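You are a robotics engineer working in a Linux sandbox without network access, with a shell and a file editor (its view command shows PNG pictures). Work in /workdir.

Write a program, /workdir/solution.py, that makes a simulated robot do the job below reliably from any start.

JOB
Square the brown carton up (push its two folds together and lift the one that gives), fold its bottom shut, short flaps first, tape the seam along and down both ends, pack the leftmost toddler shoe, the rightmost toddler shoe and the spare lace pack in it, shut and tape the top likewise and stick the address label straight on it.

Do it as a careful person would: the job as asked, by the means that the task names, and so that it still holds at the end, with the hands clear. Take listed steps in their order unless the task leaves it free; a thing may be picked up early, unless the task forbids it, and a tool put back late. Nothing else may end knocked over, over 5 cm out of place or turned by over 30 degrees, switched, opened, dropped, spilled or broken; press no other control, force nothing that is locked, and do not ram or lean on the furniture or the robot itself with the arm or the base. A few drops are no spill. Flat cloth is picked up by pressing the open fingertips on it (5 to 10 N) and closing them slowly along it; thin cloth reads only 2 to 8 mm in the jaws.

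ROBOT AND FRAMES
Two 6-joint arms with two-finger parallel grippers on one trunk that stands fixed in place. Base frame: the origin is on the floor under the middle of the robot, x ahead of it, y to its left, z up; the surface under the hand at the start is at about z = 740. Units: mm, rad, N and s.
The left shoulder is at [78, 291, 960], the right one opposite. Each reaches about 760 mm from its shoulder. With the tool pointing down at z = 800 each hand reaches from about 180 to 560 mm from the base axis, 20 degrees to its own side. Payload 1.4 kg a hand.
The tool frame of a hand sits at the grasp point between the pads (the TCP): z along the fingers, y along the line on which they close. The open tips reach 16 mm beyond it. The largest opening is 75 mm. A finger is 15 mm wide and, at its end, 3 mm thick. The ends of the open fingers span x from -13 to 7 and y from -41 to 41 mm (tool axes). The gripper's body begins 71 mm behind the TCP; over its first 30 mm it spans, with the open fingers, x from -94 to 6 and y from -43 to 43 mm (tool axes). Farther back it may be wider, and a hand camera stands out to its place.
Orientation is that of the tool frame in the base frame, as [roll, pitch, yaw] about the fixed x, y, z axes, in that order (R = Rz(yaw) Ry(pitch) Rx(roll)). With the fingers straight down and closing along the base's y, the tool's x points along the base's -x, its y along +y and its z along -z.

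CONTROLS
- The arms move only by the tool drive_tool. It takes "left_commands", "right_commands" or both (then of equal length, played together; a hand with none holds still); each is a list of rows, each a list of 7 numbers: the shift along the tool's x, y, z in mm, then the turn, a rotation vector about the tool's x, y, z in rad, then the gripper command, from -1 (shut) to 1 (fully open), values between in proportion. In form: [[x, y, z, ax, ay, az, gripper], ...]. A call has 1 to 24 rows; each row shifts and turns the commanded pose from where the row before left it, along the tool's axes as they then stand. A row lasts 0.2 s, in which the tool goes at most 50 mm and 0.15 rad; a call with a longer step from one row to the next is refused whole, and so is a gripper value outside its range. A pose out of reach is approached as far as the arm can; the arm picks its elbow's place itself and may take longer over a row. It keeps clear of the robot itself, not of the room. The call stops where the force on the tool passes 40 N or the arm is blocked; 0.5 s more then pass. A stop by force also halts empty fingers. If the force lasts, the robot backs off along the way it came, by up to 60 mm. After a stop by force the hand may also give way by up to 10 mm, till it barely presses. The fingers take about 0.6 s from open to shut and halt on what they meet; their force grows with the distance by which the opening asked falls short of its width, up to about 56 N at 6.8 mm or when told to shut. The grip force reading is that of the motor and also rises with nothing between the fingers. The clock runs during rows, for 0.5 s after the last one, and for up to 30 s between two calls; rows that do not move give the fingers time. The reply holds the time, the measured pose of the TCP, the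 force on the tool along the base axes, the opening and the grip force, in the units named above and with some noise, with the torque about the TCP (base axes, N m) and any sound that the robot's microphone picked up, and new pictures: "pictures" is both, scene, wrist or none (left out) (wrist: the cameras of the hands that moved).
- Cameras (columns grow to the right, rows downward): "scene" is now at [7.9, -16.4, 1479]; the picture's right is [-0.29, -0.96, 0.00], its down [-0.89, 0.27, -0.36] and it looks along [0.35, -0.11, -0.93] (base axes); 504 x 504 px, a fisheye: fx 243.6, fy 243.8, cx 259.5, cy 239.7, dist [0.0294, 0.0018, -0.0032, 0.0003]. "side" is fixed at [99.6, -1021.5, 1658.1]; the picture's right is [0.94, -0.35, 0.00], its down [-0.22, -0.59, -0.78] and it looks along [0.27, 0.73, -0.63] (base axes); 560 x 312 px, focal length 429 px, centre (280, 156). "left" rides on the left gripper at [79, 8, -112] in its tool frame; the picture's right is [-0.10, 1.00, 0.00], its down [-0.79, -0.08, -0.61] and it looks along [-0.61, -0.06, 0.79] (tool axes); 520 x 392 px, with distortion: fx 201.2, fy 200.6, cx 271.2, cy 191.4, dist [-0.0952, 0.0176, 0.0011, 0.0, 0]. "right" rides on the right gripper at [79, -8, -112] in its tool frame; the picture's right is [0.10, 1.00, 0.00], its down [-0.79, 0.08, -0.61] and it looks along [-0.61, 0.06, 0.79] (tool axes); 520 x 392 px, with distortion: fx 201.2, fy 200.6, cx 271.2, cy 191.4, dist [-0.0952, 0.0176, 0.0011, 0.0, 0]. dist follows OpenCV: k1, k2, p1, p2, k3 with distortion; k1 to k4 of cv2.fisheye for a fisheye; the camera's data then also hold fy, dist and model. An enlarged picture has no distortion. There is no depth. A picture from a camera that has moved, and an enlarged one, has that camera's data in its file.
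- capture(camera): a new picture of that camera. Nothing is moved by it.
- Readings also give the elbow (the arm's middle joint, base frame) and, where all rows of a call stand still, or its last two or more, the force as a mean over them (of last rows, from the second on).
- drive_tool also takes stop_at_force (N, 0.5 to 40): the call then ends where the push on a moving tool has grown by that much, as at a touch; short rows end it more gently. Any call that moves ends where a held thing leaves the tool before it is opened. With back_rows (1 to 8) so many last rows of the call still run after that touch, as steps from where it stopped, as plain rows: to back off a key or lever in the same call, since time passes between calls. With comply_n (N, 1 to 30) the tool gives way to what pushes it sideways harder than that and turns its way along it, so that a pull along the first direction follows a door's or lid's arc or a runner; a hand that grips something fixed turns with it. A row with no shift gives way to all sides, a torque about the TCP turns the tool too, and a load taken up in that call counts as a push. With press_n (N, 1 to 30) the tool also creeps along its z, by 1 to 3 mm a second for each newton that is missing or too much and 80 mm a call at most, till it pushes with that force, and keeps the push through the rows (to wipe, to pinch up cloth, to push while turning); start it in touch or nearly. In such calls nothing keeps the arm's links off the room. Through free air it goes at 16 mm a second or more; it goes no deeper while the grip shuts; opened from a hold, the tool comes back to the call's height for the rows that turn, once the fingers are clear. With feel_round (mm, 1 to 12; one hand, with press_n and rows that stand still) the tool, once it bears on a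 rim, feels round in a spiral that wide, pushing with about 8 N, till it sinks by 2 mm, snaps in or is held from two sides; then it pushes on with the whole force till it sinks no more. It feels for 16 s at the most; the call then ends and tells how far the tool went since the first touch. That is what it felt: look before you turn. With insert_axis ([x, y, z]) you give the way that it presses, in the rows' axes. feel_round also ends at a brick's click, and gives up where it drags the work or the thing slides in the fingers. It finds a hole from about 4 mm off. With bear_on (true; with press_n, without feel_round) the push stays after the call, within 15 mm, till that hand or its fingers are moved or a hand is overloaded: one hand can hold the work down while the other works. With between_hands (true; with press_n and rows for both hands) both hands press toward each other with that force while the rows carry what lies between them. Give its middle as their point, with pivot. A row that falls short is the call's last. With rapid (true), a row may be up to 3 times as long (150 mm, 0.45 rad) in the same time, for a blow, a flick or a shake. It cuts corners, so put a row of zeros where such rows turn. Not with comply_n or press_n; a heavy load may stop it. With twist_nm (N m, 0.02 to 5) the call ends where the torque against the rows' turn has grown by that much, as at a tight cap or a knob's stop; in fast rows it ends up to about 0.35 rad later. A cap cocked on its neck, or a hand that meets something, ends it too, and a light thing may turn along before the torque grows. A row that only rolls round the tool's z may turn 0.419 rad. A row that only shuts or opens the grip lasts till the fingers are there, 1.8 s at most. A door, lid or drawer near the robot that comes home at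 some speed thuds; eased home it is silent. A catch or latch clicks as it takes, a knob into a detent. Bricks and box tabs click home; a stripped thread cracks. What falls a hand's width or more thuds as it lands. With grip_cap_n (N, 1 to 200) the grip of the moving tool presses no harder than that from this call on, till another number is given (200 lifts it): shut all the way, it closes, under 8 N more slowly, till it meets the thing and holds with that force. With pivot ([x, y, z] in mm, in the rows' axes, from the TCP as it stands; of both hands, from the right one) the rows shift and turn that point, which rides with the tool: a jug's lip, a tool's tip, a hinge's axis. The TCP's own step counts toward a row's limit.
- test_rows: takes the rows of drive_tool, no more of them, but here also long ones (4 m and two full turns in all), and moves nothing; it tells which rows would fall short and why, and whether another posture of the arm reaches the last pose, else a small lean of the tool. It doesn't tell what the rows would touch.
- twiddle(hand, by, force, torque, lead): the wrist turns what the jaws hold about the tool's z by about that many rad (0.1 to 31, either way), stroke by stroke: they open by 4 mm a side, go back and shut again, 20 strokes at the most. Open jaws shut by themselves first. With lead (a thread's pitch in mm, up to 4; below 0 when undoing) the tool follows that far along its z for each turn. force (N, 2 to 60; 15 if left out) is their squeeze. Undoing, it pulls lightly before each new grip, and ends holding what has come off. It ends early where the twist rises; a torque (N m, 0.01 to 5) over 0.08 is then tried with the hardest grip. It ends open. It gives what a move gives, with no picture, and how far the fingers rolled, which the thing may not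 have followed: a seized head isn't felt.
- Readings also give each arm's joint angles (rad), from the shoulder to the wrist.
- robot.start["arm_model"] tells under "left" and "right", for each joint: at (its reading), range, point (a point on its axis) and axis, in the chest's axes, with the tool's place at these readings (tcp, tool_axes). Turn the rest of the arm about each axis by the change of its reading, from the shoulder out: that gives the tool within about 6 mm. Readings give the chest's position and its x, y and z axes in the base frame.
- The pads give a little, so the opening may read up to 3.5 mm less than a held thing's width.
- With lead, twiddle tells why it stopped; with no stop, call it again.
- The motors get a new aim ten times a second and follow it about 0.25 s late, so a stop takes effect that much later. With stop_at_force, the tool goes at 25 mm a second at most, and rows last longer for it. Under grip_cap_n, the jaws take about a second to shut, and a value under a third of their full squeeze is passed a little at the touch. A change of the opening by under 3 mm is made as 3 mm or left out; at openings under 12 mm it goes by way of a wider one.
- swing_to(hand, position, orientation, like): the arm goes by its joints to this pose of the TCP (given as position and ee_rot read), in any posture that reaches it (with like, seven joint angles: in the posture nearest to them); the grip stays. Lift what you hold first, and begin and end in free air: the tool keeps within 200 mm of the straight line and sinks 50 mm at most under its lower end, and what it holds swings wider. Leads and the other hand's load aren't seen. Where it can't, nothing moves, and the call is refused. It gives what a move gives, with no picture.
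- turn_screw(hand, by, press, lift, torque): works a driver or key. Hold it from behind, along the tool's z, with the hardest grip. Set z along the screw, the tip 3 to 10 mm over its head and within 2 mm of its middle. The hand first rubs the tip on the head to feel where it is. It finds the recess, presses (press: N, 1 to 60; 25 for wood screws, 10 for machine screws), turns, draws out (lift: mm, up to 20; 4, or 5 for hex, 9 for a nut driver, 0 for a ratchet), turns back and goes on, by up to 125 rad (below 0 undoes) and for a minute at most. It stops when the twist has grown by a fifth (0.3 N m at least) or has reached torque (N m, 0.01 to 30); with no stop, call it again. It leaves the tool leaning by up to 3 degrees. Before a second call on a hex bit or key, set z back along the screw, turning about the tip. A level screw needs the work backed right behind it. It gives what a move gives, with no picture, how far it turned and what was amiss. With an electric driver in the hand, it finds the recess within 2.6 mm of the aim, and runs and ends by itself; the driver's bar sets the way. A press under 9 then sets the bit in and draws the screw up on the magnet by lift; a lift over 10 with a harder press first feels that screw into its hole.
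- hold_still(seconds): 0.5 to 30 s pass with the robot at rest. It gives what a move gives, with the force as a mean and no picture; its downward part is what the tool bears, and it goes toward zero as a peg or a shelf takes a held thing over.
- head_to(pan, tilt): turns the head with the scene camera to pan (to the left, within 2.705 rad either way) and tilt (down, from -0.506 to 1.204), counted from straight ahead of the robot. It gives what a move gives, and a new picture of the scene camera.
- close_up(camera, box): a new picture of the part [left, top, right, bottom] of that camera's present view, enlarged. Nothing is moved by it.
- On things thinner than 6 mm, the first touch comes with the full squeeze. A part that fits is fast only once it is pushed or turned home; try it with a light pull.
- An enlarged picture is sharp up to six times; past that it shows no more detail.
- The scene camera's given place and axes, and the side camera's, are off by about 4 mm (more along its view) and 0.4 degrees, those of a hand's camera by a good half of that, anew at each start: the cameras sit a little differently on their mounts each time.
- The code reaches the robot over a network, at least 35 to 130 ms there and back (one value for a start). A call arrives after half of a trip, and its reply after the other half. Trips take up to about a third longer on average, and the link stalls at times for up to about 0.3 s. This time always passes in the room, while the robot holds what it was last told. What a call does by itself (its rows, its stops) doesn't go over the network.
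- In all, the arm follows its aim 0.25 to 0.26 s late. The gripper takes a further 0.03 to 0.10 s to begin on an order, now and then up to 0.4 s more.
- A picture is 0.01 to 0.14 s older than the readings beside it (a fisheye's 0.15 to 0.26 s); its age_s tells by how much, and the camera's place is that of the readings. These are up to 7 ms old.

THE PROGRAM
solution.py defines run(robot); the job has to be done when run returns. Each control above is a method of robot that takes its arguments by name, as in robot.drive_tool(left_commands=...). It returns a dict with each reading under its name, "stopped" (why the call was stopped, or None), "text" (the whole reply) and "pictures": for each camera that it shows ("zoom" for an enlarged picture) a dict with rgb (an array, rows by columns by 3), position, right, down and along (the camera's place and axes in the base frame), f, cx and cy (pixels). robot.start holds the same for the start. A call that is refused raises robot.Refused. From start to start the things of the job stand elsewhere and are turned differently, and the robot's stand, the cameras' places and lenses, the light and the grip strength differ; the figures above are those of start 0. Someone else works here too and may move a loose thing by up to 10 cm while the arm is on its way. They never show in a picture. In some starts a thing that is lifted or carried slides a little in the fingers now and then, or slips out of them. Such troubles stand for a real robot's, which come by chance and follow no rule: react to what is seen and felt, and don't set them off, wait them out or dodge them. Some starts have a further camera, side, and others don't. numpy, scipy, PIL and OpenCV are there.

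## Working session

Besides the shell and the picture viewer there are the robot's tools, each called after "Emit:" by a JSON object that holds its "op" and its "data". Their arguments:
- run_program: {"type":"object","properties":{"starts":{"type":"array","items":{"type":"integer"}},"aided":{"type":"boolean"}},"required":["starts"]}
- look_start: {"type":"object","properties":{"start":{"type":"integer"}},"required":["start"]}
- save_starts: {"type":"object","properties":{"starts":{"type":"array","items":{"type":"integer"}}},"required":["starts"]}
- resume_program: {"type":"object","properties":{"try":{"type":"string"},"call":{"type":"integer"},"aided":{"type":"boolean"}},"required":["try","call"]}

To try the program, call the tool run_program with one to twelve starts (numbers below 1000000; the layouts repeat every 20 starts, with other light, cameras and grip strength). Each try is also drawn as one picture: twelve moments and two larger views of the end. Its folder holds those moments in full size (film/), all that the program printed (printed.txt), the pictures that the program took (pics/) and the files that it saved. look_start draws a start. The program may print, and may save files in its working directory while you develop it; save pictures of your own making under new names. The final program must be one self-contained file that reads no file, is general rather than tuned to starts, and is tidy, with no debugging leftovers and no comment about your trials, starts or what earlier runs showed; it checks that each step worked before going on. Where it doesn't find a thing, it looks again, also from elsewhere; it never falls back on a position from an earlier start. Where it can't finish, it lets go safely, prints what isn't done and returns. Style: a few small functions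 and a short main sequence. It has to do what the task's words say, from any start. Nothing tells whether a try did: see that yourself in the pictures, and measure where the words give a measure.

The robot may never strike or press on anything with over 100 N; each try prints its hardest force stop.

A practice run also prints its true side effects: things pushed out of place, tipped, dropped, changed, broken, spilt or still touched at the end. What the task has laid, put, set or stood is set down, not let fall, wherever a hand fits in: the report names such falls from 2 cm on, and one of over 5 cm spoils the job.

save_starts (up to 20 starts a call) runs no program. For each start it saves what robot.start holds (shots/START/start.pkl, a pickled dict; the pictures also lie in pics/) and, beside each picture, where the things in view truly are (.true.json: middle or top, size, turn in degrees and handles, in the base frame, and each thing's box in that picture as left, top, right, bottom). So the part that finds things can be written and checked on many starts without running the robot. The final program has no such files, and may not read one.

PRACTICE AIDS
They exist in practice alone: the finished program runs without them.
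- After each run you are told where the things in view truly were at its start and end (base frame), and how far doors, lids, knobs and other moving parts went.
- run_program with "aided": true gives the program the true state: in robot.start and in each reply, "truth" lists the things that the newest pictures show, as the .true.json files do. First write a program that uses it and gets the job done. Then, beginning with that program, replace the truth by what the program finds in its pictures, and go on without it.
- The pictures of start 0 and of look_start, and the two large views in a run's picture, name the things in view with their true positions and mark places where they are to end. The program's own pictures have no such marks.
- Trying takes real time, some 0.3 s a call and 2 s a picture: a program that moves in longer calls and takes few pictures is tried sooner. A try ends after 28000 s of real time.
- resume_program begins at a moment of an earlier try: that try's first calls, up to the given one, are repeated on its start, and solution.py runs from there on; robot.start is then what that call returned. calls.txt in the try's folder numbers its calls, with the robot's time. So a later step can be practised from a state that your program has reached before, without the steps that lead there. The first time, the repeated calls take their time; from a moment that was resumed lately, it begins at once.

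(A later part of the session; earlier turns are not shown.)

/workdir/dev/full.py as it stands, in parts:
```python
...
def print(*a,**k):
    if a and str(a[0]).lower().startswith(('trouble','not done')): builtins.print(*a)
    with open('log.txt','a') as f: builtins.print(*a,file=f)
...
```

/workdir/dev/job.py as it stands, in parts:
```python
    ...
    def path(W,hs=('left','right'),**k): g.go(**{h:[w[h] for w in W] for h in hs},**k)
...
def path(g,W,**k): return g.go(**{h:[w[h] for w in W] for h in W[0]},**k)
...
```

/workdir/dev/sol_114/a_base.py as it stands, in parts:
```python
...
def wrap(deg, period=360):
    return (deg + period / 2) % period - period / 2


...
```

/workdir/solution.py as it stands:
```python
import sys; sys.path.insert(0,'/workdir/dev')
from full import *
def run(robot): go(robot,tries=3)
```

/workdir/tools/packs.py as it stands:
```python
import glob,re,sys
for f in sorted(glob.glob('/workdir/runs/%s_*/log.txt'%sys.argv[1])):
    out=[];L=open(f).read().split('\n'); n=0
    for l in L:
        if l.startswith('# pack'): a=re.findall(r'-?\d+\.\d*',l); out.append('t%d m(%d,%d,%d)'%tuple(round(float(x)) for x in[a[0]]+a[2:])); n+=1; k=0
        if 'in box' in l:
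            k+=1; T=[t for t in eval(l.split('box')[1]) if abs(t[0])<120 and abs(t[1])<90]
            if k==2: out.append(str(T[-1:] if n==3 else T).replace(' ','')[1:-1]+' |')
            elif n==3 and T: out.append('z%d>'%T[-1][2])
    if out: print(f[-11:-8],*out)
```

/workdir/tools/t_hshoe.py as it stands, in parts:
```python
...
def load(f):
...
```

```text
truly, at the end (base frame, mm): brown carton middle [355.0, -236.0, 792.0], turned 129.0 degrees; toddler shoe middle [485.0, -189.0, 779.0], turned -145.0 degrees; brown carton inside top [422.0, -181.0, 748.0], turned 129.0 degrees; toddler shoe middle [422.0, -239.0, 779.0], turned -145.0 degrees; spare lace pack middle [476.0, -236.0, 784.0], turned 127.0 degrees; address label middle [398.0, -223.0, 845.0], turned -140.0 degrees; red tape gun middle [249.0, -512.0, 769.0], turned 20.0 degrees; shoe wipe middle [-85.0, -610.0, 747.0], its own corners [[-87.0, -600.0, 749.0], [-91.0, -610.0, 744.0], [-84.0, -622.0, 746.0], [-79.0, -615.0, 741.0]], 49% lying open; brown carton front top flap middle [388.0, -209.0, 843.0], turned to 89.6 degrees (shut 90.0, open 0.0)
truly, parts that move: brown carton back wall turns from 90 (shut) to 0 (open) degrees: 178 at the start, 45 to 178 on the way, 90.8 at the end; brown carton left bottom flap turns from 90 (shut) to 0 (open) degrees: 0 at the start, 0 to 161.8 on the way, 89.7 at the end; brown carton back top flap turns from 90 (shut) to 0 (open) degrees: 0 at the start, -1 to 90.3 on the way, 90.2 at the end; brown carton left wall turns from 90 (shut) to 0 (open) degrees: 2 at the start, 2 to 135 on the way, 89.2 at the end; brown carton front top flap turns from 90 (shut) to 0 (open) degrees: 0 at the start, -3 to 89.7 on the way, 89.6 at the end; brown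 carton front bottom flap turns from 90 (shut) to 0 (open) degrees: 0 at the start, -1.8 to 90.4 on the way, 90 at the end; brown carton back bottom flap turns from 90 (shut) to 0 (open) degrees: 0 at the start, -26.7 to 90.4 on the way, 90 at the end; brown carton left top flap turns from 90 (shut) to 0 (open) degrees: 0 at the start, -12.4 to 99.2 on the way, 89.9 at the end

start 332: the program ran to its end; ended at 961 s after 509 calls; force stops 0; side effects: none; picture: runs/115_start332/film.png
truly, at the start (base frame, mm): toddler shoe middle [754.0, 61.0, 771.0], turned -154.0 degrees; brown carton inside top [477.0, -117.0, 828.0], turned -149.0 degrees; toddler shoe middle [647.0, -16.0, 771.0], turned -147.0 degrees; spare lace pack middle [623.0, 146.0, 754.0], turned -81.0 degrees; address label middle [765.0, -127.0, 815.0], turned -135.0 degrees; brown carton back bottom flap middle [306.0, -163.0, 752.0], turned to 0.0 degrees (shut 90.0, open 0.0); brown carton back wall middle [354.0, -243.0, 752.0], turned to 178.0 degrees (shut 90.0, open 0.0); brown carton right bottom flap middle [278.0, -184.0, 745.0], turned to -0.0 degrees (shut 90.0, open 0.0); brown carton back top flap middle [403.0, -324.0, 752.0], turned to 0.0 degrees (shut 90.0, open 0.0); brown carton front bottom flap middle [451.0, -75.0, 742.0], turned to 0.0 degrees (shut 90.0, open 0.0); brown carton left bottom flap middle [483.0, -60.0, 749.0], turned to 0.0 degrees (shut 90.0, open 0.0); brown carton left wall middle [530.0, -137.0, 749.0], turned to 2.0 degrees (shut 90.0, open 0.0); brown carton front top flap middle [548.0, -236.0, 742.0], turned to 0.0 degrees (shut 90.0, open 0.0); brown carton left top flap middle [576.0, -214.0, 749.0], turned to 0.0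 degrees (shut 90.0, open 0.0); red tape gun middle [231.0, -458.0, 769.0], turned 11.0 degrees; carton leaflet middle [622.0, -501.0, 873.0], turned -150.0 degrees
truly, at the end (base frame, mm): brown carton middle [478.0, -273.0, 793.0], turned 172.0 degrees; toddler shoe middle [532.0, -184.0, 779.0], turned -112.0 degrees; brown carton inside top [489.0, -187.0, 748.0], turned 172.0 degrees; toddler shoe middle [599.0, 23.0, 771.0], turned -176.0 degrees; spare lace pack middle [599.0, 138.0, 754.0], turned -77.0 degrees; address label middle [765.0, -127.0, 815.0], turned -135.0 degrees; red tape gun middle [231.0, -458.0, 769.0], turned 12.0 degrees; shoe wipe middle [-50.0, -538.0, 747.0], its own corners [[-51.0, -528.0, 749.0], [-56.0, -539.0, 744.0], [-48.0, -550.0, 746.0], [-44.0, -543.0, 741.0]], 49% lying open; yellow tub middle [-21.0, -700.0, 767.0], turned -58.0 degrees; brown carton right top flap middle [365.0, -170.0, 882.0], turned to -1.0 degrees (shut 90.0, open 0.0); brown carton front top flap middle [478.0, -272.0, 887.0], turned to 1.1 degrees (shut 90.0, open 0.0)
truly, parts that move: brown carton back bottom flap turns from 90 (shut) to 0 (open) degrees: 0 at the start, -28.5 to 90.3 on the way, 90.2 at the end; brown carton back wall turns from 90 (shut) to 0 (open) degrees: 178 at the start, 45 to 178 on the way, 92.2 at the end; brown carton right bottom flap turns from 90 (shut) to 0 (open) degrees: -0 at the start, -0.9 to 159.2 on the way, 89.9 at the end; brown carton back top flap turns from 90 (shut) to 0 (open) degrees: 0 at the start, 0 to 1.6 on the way, 0.6 at the end; brown carton front bottom flap turns from 90 (shut) to 0 (open) degrees: 0 at the start, 0 to 89.9 on the way, 89.9 at the end; brown carton left bottom flap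 turns from 90 (shut) to 0 (open) degrees: 0 at the start, 0 to 161.5 on the way, 89.9 at the end; brown carton left wall turns from 90 (shut) to 0 (open) degrees: 2 at the start, 2 to 135 on the way, 87.8 at the end; brown carton front top flap turns from 90 (shut) to 0 (open) degrees: 0 at the start, 0 to 1.7 on the way, 1.1 at the end
Trouble: the shoe isn't where it was
Trouble: the left hand missed the shoe
Trouble: the shoe hasn't gone into the carton
Trouble: the shoe isn't where it was
Trouble: the shoe isn't where it was
Trouble: the shoe isn't where it was
Trouble: the shoe isn't where it was
TROUBLE gave up

start 311: the program ran to its end; ended at 1191 s after 676 calls; force stops 0; side effects: none; picture: runs/115_start311/film.png
truly, at the start (base frame, mm): toddler shoe middle [616.0, -38.0, 771.0], turned -144.0 degrees; brown carton inside top [343.0, -150.0, 828.0], turned -147.0 degrees; toddler shoe middle [541.0, -87.0, 771.0], turned -150.0 degrees; spare lace pack middle [526.0, 75.0, 754.0], turned -131.0 degrees; address label middle [661.0, -199.0, 815.0], turned -147.0 degrees; brown carton back top flap middle [276.0, -359.0, 752.0], turned to 0.0 degrees (shut 90.0, open 0.0); brown carton front top flap middle [419.0, -266.0, 742.0], turned to 0.0 degrees (shut 90.0, open 0.0); brown carton left top flap middle [446.0, -244.0, 749.0], turned to 0.0 degrees (shut 90.0, open 0.0); brown carton back wall middle [225.0, -280.0, 752.0], turned to 178.0 degrees (shut 90.0, open 0.0); brown carton left wall middle [397.0, -168.0, 749.0], turned to 2.0 degrees (shut 90.0, open 0.0); brown carton back bottom flap middle [174.0, -201.0, 752.0], turned to 0.0 degrees (shut 90.0, open 0.0); brown carton front bottom flap middle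 [316.0, -109.0, 742.0], turned to 0.0 degrees (shut 90.0, open 0.0); brown carton left bottom flap middle [348.0, -93.0, 749.0], turned to 0.0 degrees (shut 90.0, open 0.0); carton leaflet middle [530.0, -593.0, 873.0], turned -147.0 degrees; label feeder middle [676.0, -221.0, 777.0], turned -147.0 degrees; red tape gun middle [84.0, -580.0, 769.0], turned 33.0 degrees
truly, at the end (base frame, mm): brown carton middle [341.0, -270.0, 792.0], turned 129.0 degrees; toddler shoe middle [470.0, -226.0, 779.0], turned -142.0 degrees; brown carton inside top [409.0, -215.0, 748.0], turned 129.0 degrees; toddler shoe middle [409.0, -275.0, 779.0], turned -139.0 degrees; spare lace pack middle [463.0, -271.0, 786.0], turned 131.0 degrees; address label middle [383.0, -249.0, 845.0], turned -140.0 degrees; red tape gun middle [90.0, -579.0, 769.0], turned 32.0 degrees; brown carton front top flap middle [375.0, -243.0, 843.0], turned to 89.7 degrees (shut 90.0, open 0.0); brown carton left top flap middle [458.0, -276.0, 839.0], turned to 89.9 degrees (shut 90.0, open 0.0); carton leaflet middle [530.0, -593.0, 873.0], turned -147.0 degrees
truly, parts that move: brown carton back top flap turns from 90 (shut) to 0 (open) degrees: 0 at the start, -1.4 to 90.3 on the way, 90.2 at the end; brown carton front top flap turns from 90 (shut) to 0 (open) degrees: 0 at the start, -2.8 to 89.9 on the way, 89.7 at the end; brown carton left top flap turns from 90 (shut) to 0 (open) degrees: 0 at the start, -11.9 to 101.6 on the way, 89.9 at the end; brown carton back wall turns from 90 (shut) to 0 (open) degrees: 178 at the start, 45 to 178 on the way, 90.3 at the end; brown carton left wall turns from 90 (shut) to 0 (open) degrees: 2 at the start, 2 to 135 on the way, 89.7 at the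 end; brown carton back bottom flap turns from 90 (shut) to 0 (open) degrees: 0 at the start, -29.8 to 90.3 on the way, 90 at the end; brown carton front bottom flap turns from 90 (shut) to 0 (open) degrees: 0 at the start, -0.9 to 90.2 on the way, 90 at the end; brown carton left bottom flap turns from 90 (shut) to 0 (open) degrees: 0 at the start, 0 to 164.8 on the way, 89.7 at the end

start 310: the program ran to its end; ended at 1199 s after 656 calls; force stops 0; side effects: none; picture: runs/115_start310/film.png
truly, at the start (base frame, mm): toddler shoe middle [574.0, 270.0, 771.0], turned -112.0 degrees; brown carton inside top [331.0, 4.0, 828.0], turned -102.0 degrees; toddler shoe middle [498.0, 157.0, 771.0], turned -126.0 degrees; spare lace pack middle [444.0, 300.0, 754.0], turned -126.0 degrees; address label middle [642.0, 90.0, 815.0], turned -144.0 degrees; brown carton front bottom flap middle [283.0, 14.0, 742.0], turned to 0.0 degrees (shut 90.0, open 0.0); brown carton left bottom flap middle [294.0, 48.0, 749.0], turned to 0.0 degrees (shut 90.0, open 0.0); brown carton back bottom flap middle [247.0, -152.0, 752.0], turned to 0.0 degrees (shut 90.0, open 0.0); brown carton left wall middle [382.0, 29.0, 749.0], turned to 2.0 degrees (shut 90.0, open 0.0); brown carton back wall middle [339.0, -171.0, 752.0], turned to 178.0 degrees (shut 90.0, open 0.0); brown carton front top flap middle [466.0, -25.0, 742.0], turned to 0.0 degrees (shut 90.0, open 0.0); brown carton left top flap middle [470.0, 10.0, 749.0], turned to 0.0 degrees (shut 90.0, open 0.0); brown carton back top flap middle [431.0, -191.0, 752.0], turned to 0.0 degrees (shut 90.0, open 0.0); red tape gun middle [353.0, -396.0, 769.0], turned 38.0 degrees; label feeder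 middle [657.0, 69.0, 777.0], turned -144.0 degrees
truly, at the end (base frame, mm): brown carton middle [398.0, -203.0, 792.0], turned 137.0 degrees; toddler shoe middle [512.0, -146.0, 779.0], turned -131.0 degrees; brown carton inside top [457.0, -139.0, 748.0], turned 137.0 degrees; toddler shoe middle [468.0, -196.0, 779.0], turned -134.0 degrees; spare lace pack middle [516.0, -187.0, 791.0], turned 139.0 degrees; address label middle [421.0, -164.0, 845.0], turned -133.0 degrees; shoe wipe middle [118.0, -632.0, 747.0], its own corners [[113.0, -623.0, 749.0], [113.0, -635.0, 744.0], [125.0, -642.0, 746.0], [126.0, -634.0, 741.0]], 49% lying open; red tape gun middle [357.0, -399.0, 769.0], turned 35.0 degrees; yellow tub middle [214.0, -766.0, 767.0], turned -33.0 degrees; unlaced sneaker middle [18.0, -801.0, 800.0], turned 147.0 degrees
truly, parts that move: brown carton front bottom flap turns from 90 (shut) to 0 (open) degrees: 0 at the start, 0 to 90 on the way, 90 at the end; brown carton left bottom flap turns from 90 (shut) to 0 (open) degrees: 0 at the start, 0 to 162.7 on the way, 89.7 at the end; brown carton back bottom flap turns from 90 (shut) to 0 (open) degrees: 0 at the start, -29.4 to 90.4 on the way, 90 at the end; brown carton left wall turns from 90 (shut) to 0 (open) degrees: 2 at the start, 2 to 135 on the way, 89.1 at the end; brown carton back wall turns from 90 (shut) to 0 (open) degrees: 178 at the start, 45 to 178 on the way, 90.9 at the end; brown carton front top flap turns from 90 (shut) to 0 (open) degrees: 0 at the start, -0.2 to 89.7 on the way, 89.6 at the end; brown carton left top flap turns from 90 (shut) to 0 (open) degrees: 0 at the start, -10.2 to 96.2 on the way, 89.9 at the end; brown carton back top flap turns from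 90 (shut) to 0 (open) degrees: 0 at the start, -1.1 to 90.3 on the way, 90.2 at the end

start 315: the program ran to its end; ended at 1246 s after 714 calls; force stops 0; side effects: none; picture: runs/115_start315/film.png
truly, at the start (base frame, mm): toddler shoe middle [592.0, 221.0, 771.0], turned -146.0 degrees; brown carton inside top [324.0, -31.0, 828.0], turned -110.0 degrees; toddler shoe middle [578.0, 85.0, 771.0], turned -137.0 degrees; spare lace pack middle [460.0, 154.0, 754.0], turned -67.0 degrees; address label middle [691.0, -73.0, 815.0], turned -101.0 degrees; brown carton front bottom flap middle [278.0, -14.0, 742.0], turned to 0.0 degrees (shut 90.0, open 0.0); brown carton left bottom flap middle [294.0, 18.0, 749.0], turned to 0.0 degrees (shut 90.0, open 0.0); brown carton back bottom flap middle [220.0, -174.0, 752.0], turned to 0.0 degrees (shut 90.0, open 0.0); brown carton left wall middle [378.0, -13.0, 749.0], turned to 2.0 degrees (shut 90.0, open 0.0); brown carton back wall middle [308.0, -206.0, 752.0], turned to 178.0 degrees (shut 90.0, open 0.0); brown carton front top flap middle [454.0, -78.0, 742.0], turned to 0.0 degrees (shut 90.0, open 0.0); brown carton left top flap middle [463.0, -44.0, 749.0], turned to 0.0 degrees (shut 90.0, open 0.0); brown carton back top flap middle [396.0, -238.0, 752.0], turned to 0.0 degrees (shut 90.0, open 0.0)
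truly, at the end (base frame, mm): brown carton middle [369.0, -239.0, 792.0], turned 133.0 degrees; toddler shoe middle [490.0, -189.0, 779.0], turned -137.0 degrees; brown carton inside top [432.0, -180.0, 748.0], turned 133.0 degrees; toddler shoe middle [438.0, -239.0, 779.0], turned -140.0 degrees; spare lace pack middle [487.0, -232.0, 789.0], turned -47.0 degrees; address label middle [407.0, -211.0, 845.0], turned -137.0 degrees; red tape gun middle [313.0, -503.0, 769.0], turned 51.0 degrees; shoe wipe middle [43.0, -612.0, 747.0], its own corners [[39.0, -602.0, 749.0], [37.0, -614.0, 744.0], [47.0, -623.0, 746.0], [50.0, -615.0, 741.0]], 49% lying open; yellow tub middle [109.0, -762.0, 767.0], turned -44.0 degrees; brown carton front top flap middle [401.0, -210.0, 843.0], turned to 89.5 degrees (shut 90.0, open 0.0); unlaced sneaker middle [-90.0, -757.0, 800.0], turned 136.0 degrees
truly, parts that move: brown carton front bottom flap turns from 90 (shut) to 0 (open) degrees: 0 at the start, -1.3 to 90.4 on the way, 90 at the end; brown carton left bottom flap turns from 90 (shut) to 0 (open) degrees: 0 at the start, 0 to 163.8 on the way, 89.7 at the end; brown carton back bottom flap turns from 90 (shut) to 0 (open) degrees: 0 at the start, -28.6 to 90.3 on the way, 90 at the end; brown carton left wall turns from 90 (shut) to 0 (open) degrees: 2 at the start, 2 to 135 on the way, 89.1 at the end; brown carton back wall turns from 90 (shut) to 0 (open) degrees: 178 at the start, 45 to 178 on the way, 90.9 at the end; brown carton front top flap turns from 90 (shut) to 0 (open) degrees: 0 at the start, -0.4 to 89.7 on the way, 89.5 at the end; brown carton left top flap turns from 90 (shut) to 0 (open) degrees: 0 at the start, -11.4 to 99.6 on the way,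 89.9 at the end; brown carton back top flap turns from 90 (shut) to 0 (open) degrees: 0 at the start, -0.9 to 90.3 on the way, 90.2 at the end
Trouble: stopped in row 6 (left hand): the held thing left the tool; the commanded pose is now the measured one
Trouble: the left flap doesn't go down

start 316: the program ran to its end; ended at 1167 s after 664 calls; force stops 0; side effects: none; picture: runs/115_start316/film.png
truly, at the start (base frame, mm): toddler shoe middle [535.0, 156.0, 771.0], turned -134.0 degrees; brown carton inside top [360.0, -90.0, 828.0], turned -109.0 degrees; toddler shoe middle [468.0, 67.0, 771.0], turned -128.0 degrees; spare lace pack middle [369.0, 140.0, 754.0], turned 39.0 degrees; address label middle [669.0, -21.0, 815.0], turned -131.0 degrees; red tape gun middle [196.0, -548.0, 769.0], turned 38.0 degrees; brown carton left bottom flap middle [328.0, -42.0, 749.0], turned to 0.0 degrees (shut 90.0, open 0.0); brown carton front bottom flap middle [313.0, -74.0, 742.0], turned to 0.0 degrees (shut 90.0, open 0.0); brown carton left wall middle [413.0, -71.0, 749.0], turned to 2.0 degrees (shut 90.0, open 0.0); brown carton right wall middle [336.0, -298.0, 745.0], turned to 2.0 degrees (shut 90.0, open 0.0); brown carton right bottom flap middle [251.0, -269.0, 745.0], turned to -0.0 degrees (shut 90.0, open 0.0); brown carton back wall middle [347.0, -265.0, 752.0], turned to 178.0 degrees (shut 90.0, open 0.0); brown carton back bottom flap middle [258.0, -235.0, 752.0], turned to 0.0 degrees (shut 90.0, open 0.0); brown carton back top flap middle [436.0, -295.0, 752.0], turned to 0.0 degrees (shut 90.0, open 0.0); brown carton left top flap middle [498.0, -100.0, 749.0], turned to 0.0 degrees (shut 90.0, open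 0.0); brown carton front top flap middle [491.0, -134.0, 742.0], turned to 0.0 degrees (shut 90.0, open 0.0)
truly, at the end (base frame, mm): brown carton middle [362.0, -154.0, 792.0], turned 136.0 degrees; toddler shoe middle [482.0, -97.0, 779.0], turned -133.0 degrees; brown carton inside top [422.0, -92.0, 748.0], turned 136.0 degrees; toddler shoe middle [426.0, -150.0, 778.0], turned -136.0 degrees; spare lace pack middle [473.0, -149.0, 785.0], turned -46.0 degrees; address label middle [391.0, -120.0, 846.0], turned -134.0 degrees; red tape gun middle [199.0, -550.0, 769.0], turned 36.0 degrees; shoe wipe middle [52.0, -703.0, 747.0], its own corners [[47.0, -695.0, 749.0], [47.0, -706.0, 744.0], [58.0, -714.0, 746.0], [60.0, -706.0, 741.0]], 49% lying open; brown carton right wall middle [334.0, -6.0, 792.0], turned to 89.2 degrees (shut 90.0, open 0.0); brown carton right top flap middle [365.0, -36.0, 837.0], turned to 92.5 degrees (shut 90.0, open 0.0)
truly, parts that move: brown carton left bottom flap turns from 90 (shut) to 0 (open) degrees: 0 at the start, 0 to 163.7 on the way, 89.7 at the end; brown carton front bottom flap turns from 90 (shut) to 0 (open) degrees: 0 at the start, -1.2 to 90 on the way, 90 at the end; brown carton left wall turns from 90 (shut) to 0 (open) degrees: 2 at the start, 2 to 135 on the way, 89.2 at the end; brown carton right wall turns from 90 (shut) to 0 (open) degrees: 2 at the start, 2 to 135 on the way, 89.2 at the end; brown carton right bottom flap turns from 90 (shut) to 0 (open) degrees: -0 at the start, -1.9 to 159.9 on the way, 89.7 at the end; brown carton back wall turns from 90 (shut) to 0 (open) degrees: 178 at the start, 45 to 178 on the way, 90.8 at the end; brown carton back bottom flap turns from 90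 (shut) to 0 (open) degrees: 0 at the start, -29.3 to 90.3 on the way, 90 at the end; brown carton back top flap turns from 90 (shut) to 0 (open) degrees: 0 at the start, -0.9 to 90.3 on the way, 90.2 at the end
```

```bash
cd /workdir; tools/l 115_start332 '== 11' 'gave up' | head -50; echo; tools/l 115_start329 '== 11' '== 15' | grep -v "^# settle"; echo; tools/l 115_start316 '== 11' '== 15'| grep -v "^# settle"; python3 tools/packs.py 115
```

```text
== 11turn_on_bottom: call 327 t598
 box 374 -134 793 -51 th88 ERR 6 5 1
 l shoe err -41 1 -5 
Trouble: the shoe isn t where it was
 > 374 -134 793 -51 th88 
 box 374 -134 793 -51 th88 ERR 6 5 0
 l shoe err 2 5 -10 q1.07/0.65
 l shoe err 5 6 -3 
 l shoe err -9 2 -3 
 l shoe err -4 5 5 q1.00/0.61
# pack 44.0 42.1 -0.1 -1.3 1.5 
# settled 45.4 -1.2 -0.5 1.1 
 in box 51 8 -9 3 102 244 -22 0 -34 335 -39 0 
 in box 51 6 -14 0 129 240 -22 0 -1 339 -39 0 
== 12pack: call 372 t688
 box 404 -139 793 -35 th88 ERR 8 3 0
# settle -3 1 -11 
 l shoe err -8 24 -10 
Trouble: the left hand missed the shoe
 > 404 -139 793 -35 th88
 box 404 -139 793 -35 th88 ERR 8 3 -0
 l shoe err -2 -1 -5 q1.01/0.61
 l shoe err -18 11 -5 q1.00/0.64
Trouble: the shoe hasn t gone into the carton
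 > 416 -179 793 -36 th88
 box 486 -187 793 -7 th88 ERR 9 -0 -0
 l shoe err -0 1 -3 q1.01/0.64
 l shoe err -7 3 -3 
 l shoe err -68 20 2 q1.00/0.64
Trouble: the shoe isn t where it was
 > 486 -186 793 -8 th88
 box 486 -187 793 -7 th88 ERR 9 -1 -0
 l shoe err 1 -3 -14 
 l shoe err -86 3 -14 
Trouble: the shoe isn t where it was
 > 486 -186 793 -8 th88
 box 486 -187 793 -7 th88 ERR 8 -0 -0
 l shoe err 7 -10 -26 
 l shoe err -31 -3 -26 
 l shoe err -77 5 -7 
Trouble: the shoe isn t where it was
 > 486 -186 793 -8 th88
 box 486 -187 793 -7 th88 ERR 9 -0 -0
 l shoe err 4 0 -5 
 l shoe err -81 8 -5 
Trouble: the shoe isn t where it was
 > 486 -186 793 -8 th88
TROUBLE gave up

== 11turn_on_bottom: call 334 t611
 l shoe err 3 -5 -3 
 l shoe err -21 0 1 
# pack 44.0 43.5 -3.9 1.6 -9 
 in box 47 35 -12 3 44 211 -21 0 -94 307 -38 0 
 in box 48 34 -13 0 49 205 -21 0 -88 303 -38 0 
== 12pack: call 364 t674
 box 390 -167 792 -53 th88 
 l shoe err 3 -7 -4 
# pack 44.0 45.4 2.7 -1.6 -0.8 
 in box 47 34 -13 0 51 -33 -9 5 -94 308 -38 0 
 in box 48 37 -13 0 49 -33 -13 0 -107 310 -38 0 
== 13pack: call 385 t719
 box 395 -187 792 -53 th88 
 l lace pack err 2 0 0 
 table at 0
# pack 40.0 43.9 -1.7 3.9 -17.3 
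 in box 47 37 -13 1 49 -33 -13 0 81 7 21 1 
 in box 47 38 -13 0 49 -33 -13 0 78 7 1 36 
== 14pack: call 411 t775
 box 397 -189 792 -54 th88 
 box 430 -182 793 -50 th88
# fold 0 l 3 -0 3 1.1 -0.2 0.3 r 1 -0 -1 -0.2 1 -1.3 
# fold 16 l -9 0 -8 0.5 0.1 -1.4 r -0 0 -1 -0.1 1 -2.1 
# fold 35 l 2 -1 -3 1.2 -0.1 -4 r -2 1 -1 1.4 1.2 -2.3 
# fold 55 l 3 -1 1 0.8 -0.2 -5.6 r -1 0 -1 1.1 1.5 -2.5 
# fold 75 l 7 -1 10 -0.7 -0.3 -5.5 r -2 1 -1 1.7 1.8 -2.8 
# fold 90 l 15 -0 16 -1.2 -0.3 -4.7 r -3 1 -1 2.7 2.3 -3 
# fold 108 l 19 0 17 -1.7 -0.3 -3.3 r -3 1 -1 3.1 2.6 -3.2 
# fold 126 l 13 0 10 -2.4 -0.3 -2.1 r -3 1 -1 3.3 2.8 -3.4 
# fold 144 l 11 1 3 -2.6 -0.2 -1.5 r -3 1 -1 3.3 3 -3.5 
# fold 158 l 6 1 0 -2.6 -0.1 -0.8 r -2 -0 -1 2.7 3 -3.6 
 > 432 -181 792 -50 th88 rt160
== 15fold_left_flap: call 438 t819

== 11turn_on_bottom: call 335 t599
 l shoe err 4 -1 -5 
# pack 28.0 45.0 0.7 -1.4 -2.1 
 in box 47 34 -14 0 -25 181 -22 0 -146 160 -39 0 
 in box 48 32 -14 0 -26 174 -22 0 -148 152 -39 0 
== 12pack: call 353 t636
 box 363 -72 793 -46 th88
 l shoe err -0 -1 1 
# pack 20.0 42.9 4.4 -3.9 -5.5 
 in box 47 32 -14 0 49 -38 -14 2 -153 159 -39 0 
 in box 48 33 -14 0 50 -36 -14 0 -154 165 -39 0 
== 13pack: call 373 t674
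 box 363 -86 793 -45 th88
 l lace pack err 4 -5 -1 
 table at 0
# pack 14.0 43.7 -10.2 12 -25 
 in box 45 33 -19 6 48 -36 -18 6 83 1 21 25 
 in box 45 34 -13 4 46 -36 -13 5 81 -2 11 10 
== 14pack: call 398 t719
 box 385 -98 793 -47 th88 
 box 418 -80 793 -45 th88 ERR 7 1 -0
# fold 0 l 1 1 1 -0.1 0.2 0.8 r 1 2 0 0.6 1.5 -1.1 
# fold 16 l -3 1 -4 4.4 0.3 -1.1 r 3 1 1 -3.5 1.6 -1.2 
# fold 35 l 2 -0 1 4.6 0.3 -3.1 r 2 2 1 -2.8 1.7 -1.3 
# fold 55 l 3 -0 4 3.7 0.3 -4.1 r 2 1 1 -2.2 2 -1.4 
# fold 75 l 7 -1 7 2.3 0.1 -4.2 r 1 2 0 -0.7 2.3 -1.5 
# fold 90 l 1 -0 3 0.6 0 -3.8 r -1 1 1 0.3 2.7 -1.5 
# fold 108 l 5 -0 6 -1.2 0.1 -2.6 r -3 2 0 2 3.1 -1.6 
# fold 126 l 10 0 3 -1.6 0.1 -2.7 r -4 2 0 3.3 3.4 -1.6 
# fold 144 l 10 0 5 -2.3 0.1 -1 r -4 2 0 3.1 3.6 -1.7 
# fold 158 l 7 1 1 -2.4 0.2 -0.2 r -3 -3 -0 2.9 3 -1.3 
 > 425 -75 793 -45 th88 rt164
== 15fold_left_flap: call 422 t757
302 t36 m(-2,2,-4) (47,31,-14,0) | t36 m(-1,2,-7) (47,32,-13,0),(49,-37,-13,0) | t40 m(-1,5,-10) z17> (80,0,6,16) |
304 t36 m(-1,-1,-4) (46,29,-14,0) | t36 m(-2,6,-22) (46,32,-14,0),(50,-30,-14,0) | t32 m(-7,8,-32) z31> (76,12,-2,50) |
305 t36 m(-4,2,-4) (48,33,-13,0) | t20 m(0,3,-18) (47,33,-13,0),(49,-34,-13,0) | t32 m(-4,6,-19) z31> (78,8,1,43) |
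309 t44 m(-2,1,-6) (48,33,-13,0) | t44 m(3,-1,-2) (48,34,-13,0),(49,-34,-13,0) | t40 m(-3,6,-18) z22> (80,8,3,38) |
310 t28 m(-2,0,-2) (48,30,-14,0) | t28 m(-1,0,-6) (47,31,-13,0),(50,-34,-14,0) | t40 m(-3,2,-10) z22> (77,5,0,44) |
311 t44 m(-4,3,-12) (47,34,-13,0) | t36 m(-2,4,-17) (47,34,-13,0),(50,-34,-13,0) | t25 m(-2,6,-20) z27> (80,2,24,16) |
312 t44 m(0,-1,-1) (46,31,-14,1) | t44 m(1,0,-1) (47,36,-14,1),(50,-36,-13,1) | t40 m(-1,3,-6) z16> (80,2,6,17) |
313 t20 m(0,0,-2) (48,31,-13,0) | t28 m(1,-2,1) (49,33,-13,0),(49,-33,-13,0) | t4 m(-14,14,-29) z18> (81,1,26,16) |
315 t28 m(-2,-1,-5) (48,33,-13,0) | t36 m(1,1,-4) (47,34,-13,0),(50,-36,-13,0) | t40 m(-1,2,-10) z19> (76,5,-1,46) |
316 t28 m(1,-1,-2) (48,32,-14,0) | t20 m(4,-4,-6) (48,33,-14,0),(50,-36,-14,0) | t14 m(-10,12,-25) z21> (81,-2,11,10) |
329 t44 m(-4,2,-9) (48,34,-13,0) | t44 m(3,-2,-1) (48,37,-13,0),(49,-33,-13,0) | t40 m(-2,4,-17) z21> (78,7,1,36) |
332 t44 m(0,-1,2) (51,6,-14,0) |
```

View /workdir/runs/115_start332/film.png

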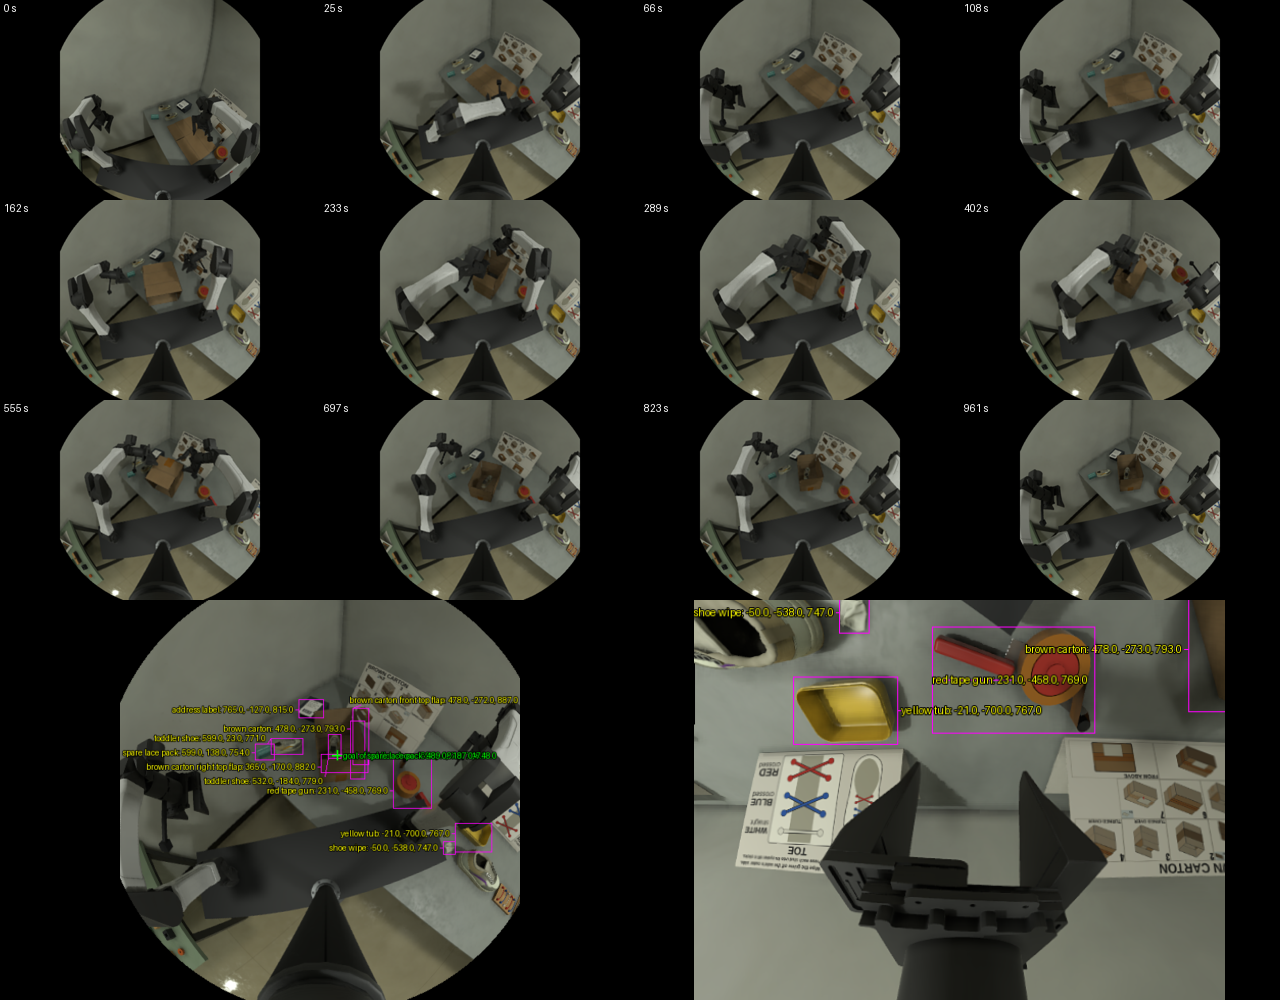

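```bash
cd /workdir && ls runs/115_start332/d_3[2-9]* runs/115_start332/d_4[0-4]* | xargs -n1 basename | tr '\n' ' '; sed -n 1,50p sol/e_tape.py; grep -n "def thing_from" -A16 sol/b_see.py; grep -n "def find" -A14 sol/b_see.py; grep -n "^def locate" -A36 sol/b_see.py
```

```text
d_323_spy.pkl d_327_box.pkl d_328_box.pkl d_332_shoe.pkl d_334_spy.pkl d_343_box.pkl d_345_shoe.pkl d_348_shoe.pkl d_358_shoe.pkl d_368_spy.pkl d_372_spy.pkl d_373_box.pkl d_378_shoe.pkl d_381_spy.pkl d_391_box.pkl d_393_shoe.pkl d_397_shoe.pkl d_406_spy.pkl d_422_box.pkl d_424_shoe.pkl d_427_shoe.pkl d_436_shoe.pkl d_438_spy.pkl d_447_box.pkl d_449_shoe.pkl 

# ---------------------------------------------------------------- taping
# The gun's frame is at its middle as it lies on its side, with x from the handle to the roller.

ROLLER, HANDLE, GUN_WEIGHT = vec(141, -50, 0), vec(-50, -17.5, -4), (vec(25, 0, 0), 4.6)
GUN_GRASP = tool(slant(X, 5), X)
LANE = np.r_[grid(range(-116, 117, 3), [-6, 6], [TOP + 1]), grid([-124], [-6, 6], range(14, 42, 3))]


def in_hand(point):
    return (point - HANDLE) @ GUN_GRASP


def at_gun(gun, up, jaw=None):
    """The right hand at the gun's handle; close to the robot's plate it comes in aslant."""
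    gap = np.linalg.norm((abs(gun.at(HANDLE)) - PLATE_CORNER).clip(0))
    away = spin(X, np.interp(gap, [55, 95], [14, 0]))
    return {"right": gun.goal(HANDLE + 29 * Z + away @ Z * up, away @ GUN_GRASP, jaw, NIL, NIL)}


def whereabouts(arms, eyes, kind):
    """The frame of the leftmost thing of a kind. After a failure it is looked for anew."""
    if eyes.failures:
        with suppress(Trouble):
            look_for(arms, eyes, kind, len(eyes.places[kind.name]))
    return eyes.places[kind.name][0]


def come_over(arms, eyes, hand, kind, above):
    """Bring a hand over the place where a thing was last seen, and make sure of it with the hand's camera.
    After a failure the head has just looked for it, and that will do."""
    places = eyes.places[kind.name]
    arms.travel(above(places[0], 150))
    arms.settle(above(places[0], 0), within=4)
    thing = eyes.thing_from(hand, kind) or eyes.failures and places[0]
    if not thing or thing.apart(places[0]) > (28 if kind is SHOE else 45) + 10 * eyes.failures:
        arms.move(above(places[0], 150))
        raise Trouble(f"the {kind.name} isn't where it was")
    along = places[0].local(thing.origin)[0] * (kind is SHOE)       # seen end on, this is unsure
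    places[0] = thing.moved(np.clip(along * 0.6, -9, 9) - along, 0, 0)
    return places[0]


def reach_down(arms, hand, over):
    """Lower the open hand round a low thing till its tips meet the table, and lift them just clear of it."""
    arms.settle(over(6), speed=10)
    for up in range(0, -40, -6):
        arms.move(over(up), speed=6, trim=3)
        if arms[hand].miss()[2] < -4:
363:    def thing_from(self, hand, kind):
364-        """The frame of the leftmost thing of a kind as a hand that is close to it sees it, or None.
365-        A shoe is seen end on, so the head's view tells better how it is turned."""
366-        def looks(p):
367-            return cv2.morphologyEx(np.float32(kind.looks(p) * ~p.hidden), cv2.MORPH_CLOSE, np.ones((13, 13)))
368-        thing, *others = self.places[kind.name]
369-        picture, place = self.peek(hand, thing.origin), vec(*thing.origin, thing.deg)
370-        for _ in range(2):
371-            place[2] = TABLE
372-            place, match = picture.fit(looks, lambda *at: placed(kind, Frame(*at)), place, vec(10, 10, 3.5, 4 * (kind is not SHOE)),
373-                                       trust=12, besides=placed(kind, *others))
374-        place[2] = TABLE + np.clip((place[2] - TABLE) / 2, 0, 8 * (hand == "left"))
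375-        seen(kind.name, picture, Frame(*place), 1, match)
376-        return Frame(*place) if match > 0.5 else None
377-
378-    def label_from(self, hand, label):
379-        """The frame of the label on its feeder as a hand that is close to it sees it."""
338:    def find(self, kind, near, within, count=1, picture=None):
339-        """Things of a kind, but for those that are packed. With no picture given, the head looks."""
340-        allowed = around(near, within)
341-        if self.box and kind.name in GRASPS:
342-            allowed &= (abs(self.box.local(MAP)[..., :2]) > [135, 100]).any(2) & (self.corner.local(MAP)[..., 0] > 0)
343-        return locate(picture or self.look(near, int(min(45 + within / 5, 125))), kind, allowed, count)
344-
345-    def peek(self, hand, near):
346-        picture = Picture(self.arms.call("capture", camera=hand)["pictures"][hand])
347-        picture.ride(hand, self.arms[hand].angles, self.arms[hand].flaws, self.errors[hand])
348-        self.tables[hand].append(picture.table_colour(near * [1, 1, 0] + patch(-150, 300, -300, 300, TABLE)[None]))
349-        picture.balance(np.median(self.tables[hand], axis=0))
350-        picture.hidden = picture.light < -90
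351-        return picture
352-
204:def locate(picture, kind, allowed, count):
205-    """The frames of up to so many things of a kind."""
206-    rough, found = {}, []
207-    for _ in range(count):
208-        score, x, y, deg = search(picture, kind, allowed)
209-        usual = -100 if kind is FLAT else bearing(vec(x, y, 0) - SHOULDER["left"])
210-        thing = Frame(x, y, TABLE, usual + wrap(deg - usual, kind.period))
211-        rough[thing], allowed = score, allowed & (np.linalg.norm(thing.local(MAP)[..., :2] / [110, 45], axis=2) > 1)
212-    for thing, score in list(rough.items()):
213-        del rough[thing]
214-        fits = [picture.fit(kind.looks, lambda x, y, deg: placed(kind, Frame(x, y, TABLE, deg)), vec(*thing.origin[:2], thing.deg + turn),
215-                            vec(10, 10, 6), besides=placed(kind, *rough, *found)) for turn in ((-20, 0, 20) if kind is SHOE else [0])]
216-        (x, y, deg), match = max(fits, key=lambda fit: fit[1])
217-        thing = Frame(x, y, TABLE, deg)
218-        shown = min(np.average(picture.judge(kind.looks) > 0, weights=picture.cover([p]) + 1e-9) for p in placed(kind, thing))
219-        seen(kind.name, picture, thing, score, match * (shown > 0.33))
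220-        if score * match > 0.38 and shown > 0.33:
221-            found.append(thing)
222-    return found
223-
224-
225-def fit_carton(picture, guess, flaps, turns=(0,)):
226-    """A frame for the carton, with its shear, its flaps' angles and how well it matches."""
227-    height = guess.origin[2]
228-
229-    def shape(x, y, deg, shear=0, *angles):
230-        return Frame(x, y, height, deg).at(carton_shape(height, shear, angles or flaps))
231-    rough = [picture.fit(like_carton, shape, vec(*guess.origin[:2], guess.deg + turn), vec(30, 30, 12)) for turn in turns]
232-    start = vec(*max(rough, key=lambda fit: fit[1])[0], 0, *flaps)
233-    fit, match = picture.fit(like_carton, shape, start, vec(6, 6, 3, 5, 12, 12, 12, 12), trust=25)
234-    box = Frame(*fit[:2], height, wrap(fit[2] + 60, 180) - 60)
235-    box.shear, box.flaps, box.match = fit[3], fit[4:], match
236-    seen("carton", picture, box, 1, match)
237-    return box
238-
239-
240-def mounting_error(picture):
```

```bash
cd /workdir && cat tools/dv.py | head -40; python3 - <<'E'
import sys; sys.path.insert(0,'/workdir/dev')
from full import *
for r in ('115_start332','115_start312'):
  print(r)
  for f in sorted(glob.glob('runs/%s/d_*_shoe.pkl'%r))[:15]:
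    d=pickle.load(open(f,'rb')); print(f[-12:-9],np.round(d['F']),[(*t['centre'][:2],wrap(t['yaw']+90,180)) for t in d['truth'] if t['name']=='toddler shoe'],d['arms']['left'][0].round())
E
```

```text
# dv.py cols scale globs...  -> v/a.png of data pickles
import sys,glob,pickle,cv2,numpy as np
def sheet(ims,names,cols,scale,out='/workdir/v/a.png',gamma=.7):
    H=max(i.shape[0] for i in ims); W=max(i.shape[1] for i in ims); h,w=int(H*scale),int(W*scale)
    M=np.zeros((h*-(-len(ims)//cols),w*cols,3),'uint8')
    for n,(im,t) in enumerate(zip(ims,names)):
        im=cv2.resize((255*(im/255)**gamma).astype('uint8'),(int(im.shape[1]*scale),int(im.shape[0]*scale)),interpolation=cv2.INTER_AREA); cv2.putText(im,str(t),(3,12),0,.4,(255,255,0),1)
        M[n//cols*h:n//cols*h+im.shape[0],n%cols*w:n%cols*w+im.shape[1]]=im
    cv2.imwrite(out,M[...,::-1])
if __name__=='__main__':
    sys.path.insert(0,'/workdir/dev'); import harness
    fs=[f for g in sys.argv[3:] for f in sorted(glob.glob('/workdir/runs/'+g))]
    sheet([pickle.load(open(f,'rb'))['pic']['rgb'] for f in fs],[f[14:-4].replace('start','').replace('d_','') for f in fs],int(sys.argv[1]),float(sys.argv[2]))
115_start332
007 [752.  61. 740. -68.] [(754.0, 61.0, -64.0), (647.0, -16.0, -57.0)] [ 230.  299. 1044.]
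332 [702. 155. 746. -68.] [(716.0, 117.0, -63.0), (647.0, -16.0, -57.0)] [719. 143. 854.]
345 [723. 115. 740. -66.] [(716.0, 117.0, -63.0), (647.0, -16.0, -57.0)] [501. 148. 988.]
348 [714. 126. 744. -66.] [(716.0, 117.0, -63.0), (647.0, -16.0, -57.0)] [688. 196. 851.]
358 [676. 125. 743. -66.] [(673.0, 119.0, -71.0), (647.0, -16.0, -57.0)] [654. 171. 846.]
378 [666.   1. 745. -67.] [(449.0, -163.0, -47.0), (647.0, -16.0, -57.0)] [639.  23. 853.]
393 [662. -18. 740. -66.] [(449.0, -163.0, -47.0), (664.0, -20.0, -61.0)] [474.  94. 992.]
397 [667.   1. 748. -66.] [(449.0, -163.0, -47.0), (664.0, -20.0, -61.0)] [644.  22. 840.]
424 [679. -12. 740. -65.] [(532.0, -184.0, -22.0), (679.0, -12.0, -62.0)] [474.  95. 989.]
427 [679.  -4. 744. -65.] [(532.0, -184.0, -22.0), (679.0, -12.0, -62.0)] [640.  70. 853.]
436 [629.  76. 745. -65.] [(532.0, -184.0, -22.0), (640.0, 6.0, -67.0)] [622.  54. 845.]
449 [638.   5. 740. -81.] [(532.0, -184.0, -22.0), (640.0, 6.0, -67.0)] [476.  93. 991.]
454 [630.  91. 748. -81.] [(532.0, -184.0, -22.0), (640.0, 6.0, -67.0)] [631.  49. 839.]
467 [630.  -0. 740. -93.] [(532.0, -184.0, -22.0), (640.0, 6.0, -67.0)] [474.  90. 989.]
471 [639.  37. 748. -93.] [(532.0, -184.0, -22.0), (640.0, 6.0, -67.0)] [633.  88. 853.]
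115_start312
007 [748.  61. 740. -71.] [(754.0, 61.0, -64.0), (647.0, -16.0, -57.0)] [ 229.  299. 1043.]
369 [754.  52. 743. -71.] [(754.0, 61.0, -64.0), (647.0, -16.0, -57.0)] [722. 142. 852.]
380 [723.  64. 742. -71.] [(720.0, 73.0, -67.0), (647.0, -16.0, -57.0)] [679. 152. 848.]
391 [681.  96. 745. -71.] [(681.0, 88.0, -72.0), (647.0, -16.0, -57.0)] [667. 120. 856.]
409 [641.  -9. 744. -60.] [(454.0, -155.0, -46.0), (647.0, -16.0, -57.0)] [622.  22. 841.]
```

```bash
cd /workdir && python3 tools/dv.py 4 0.7 '115_start332/d_00*_shoe.pkl' '115_start332/d_3*_shoe.pkl' '115_start332/d_406*' '115_start332/d_4[23]*_shoe.pkl'
```

```text
(no output)
```

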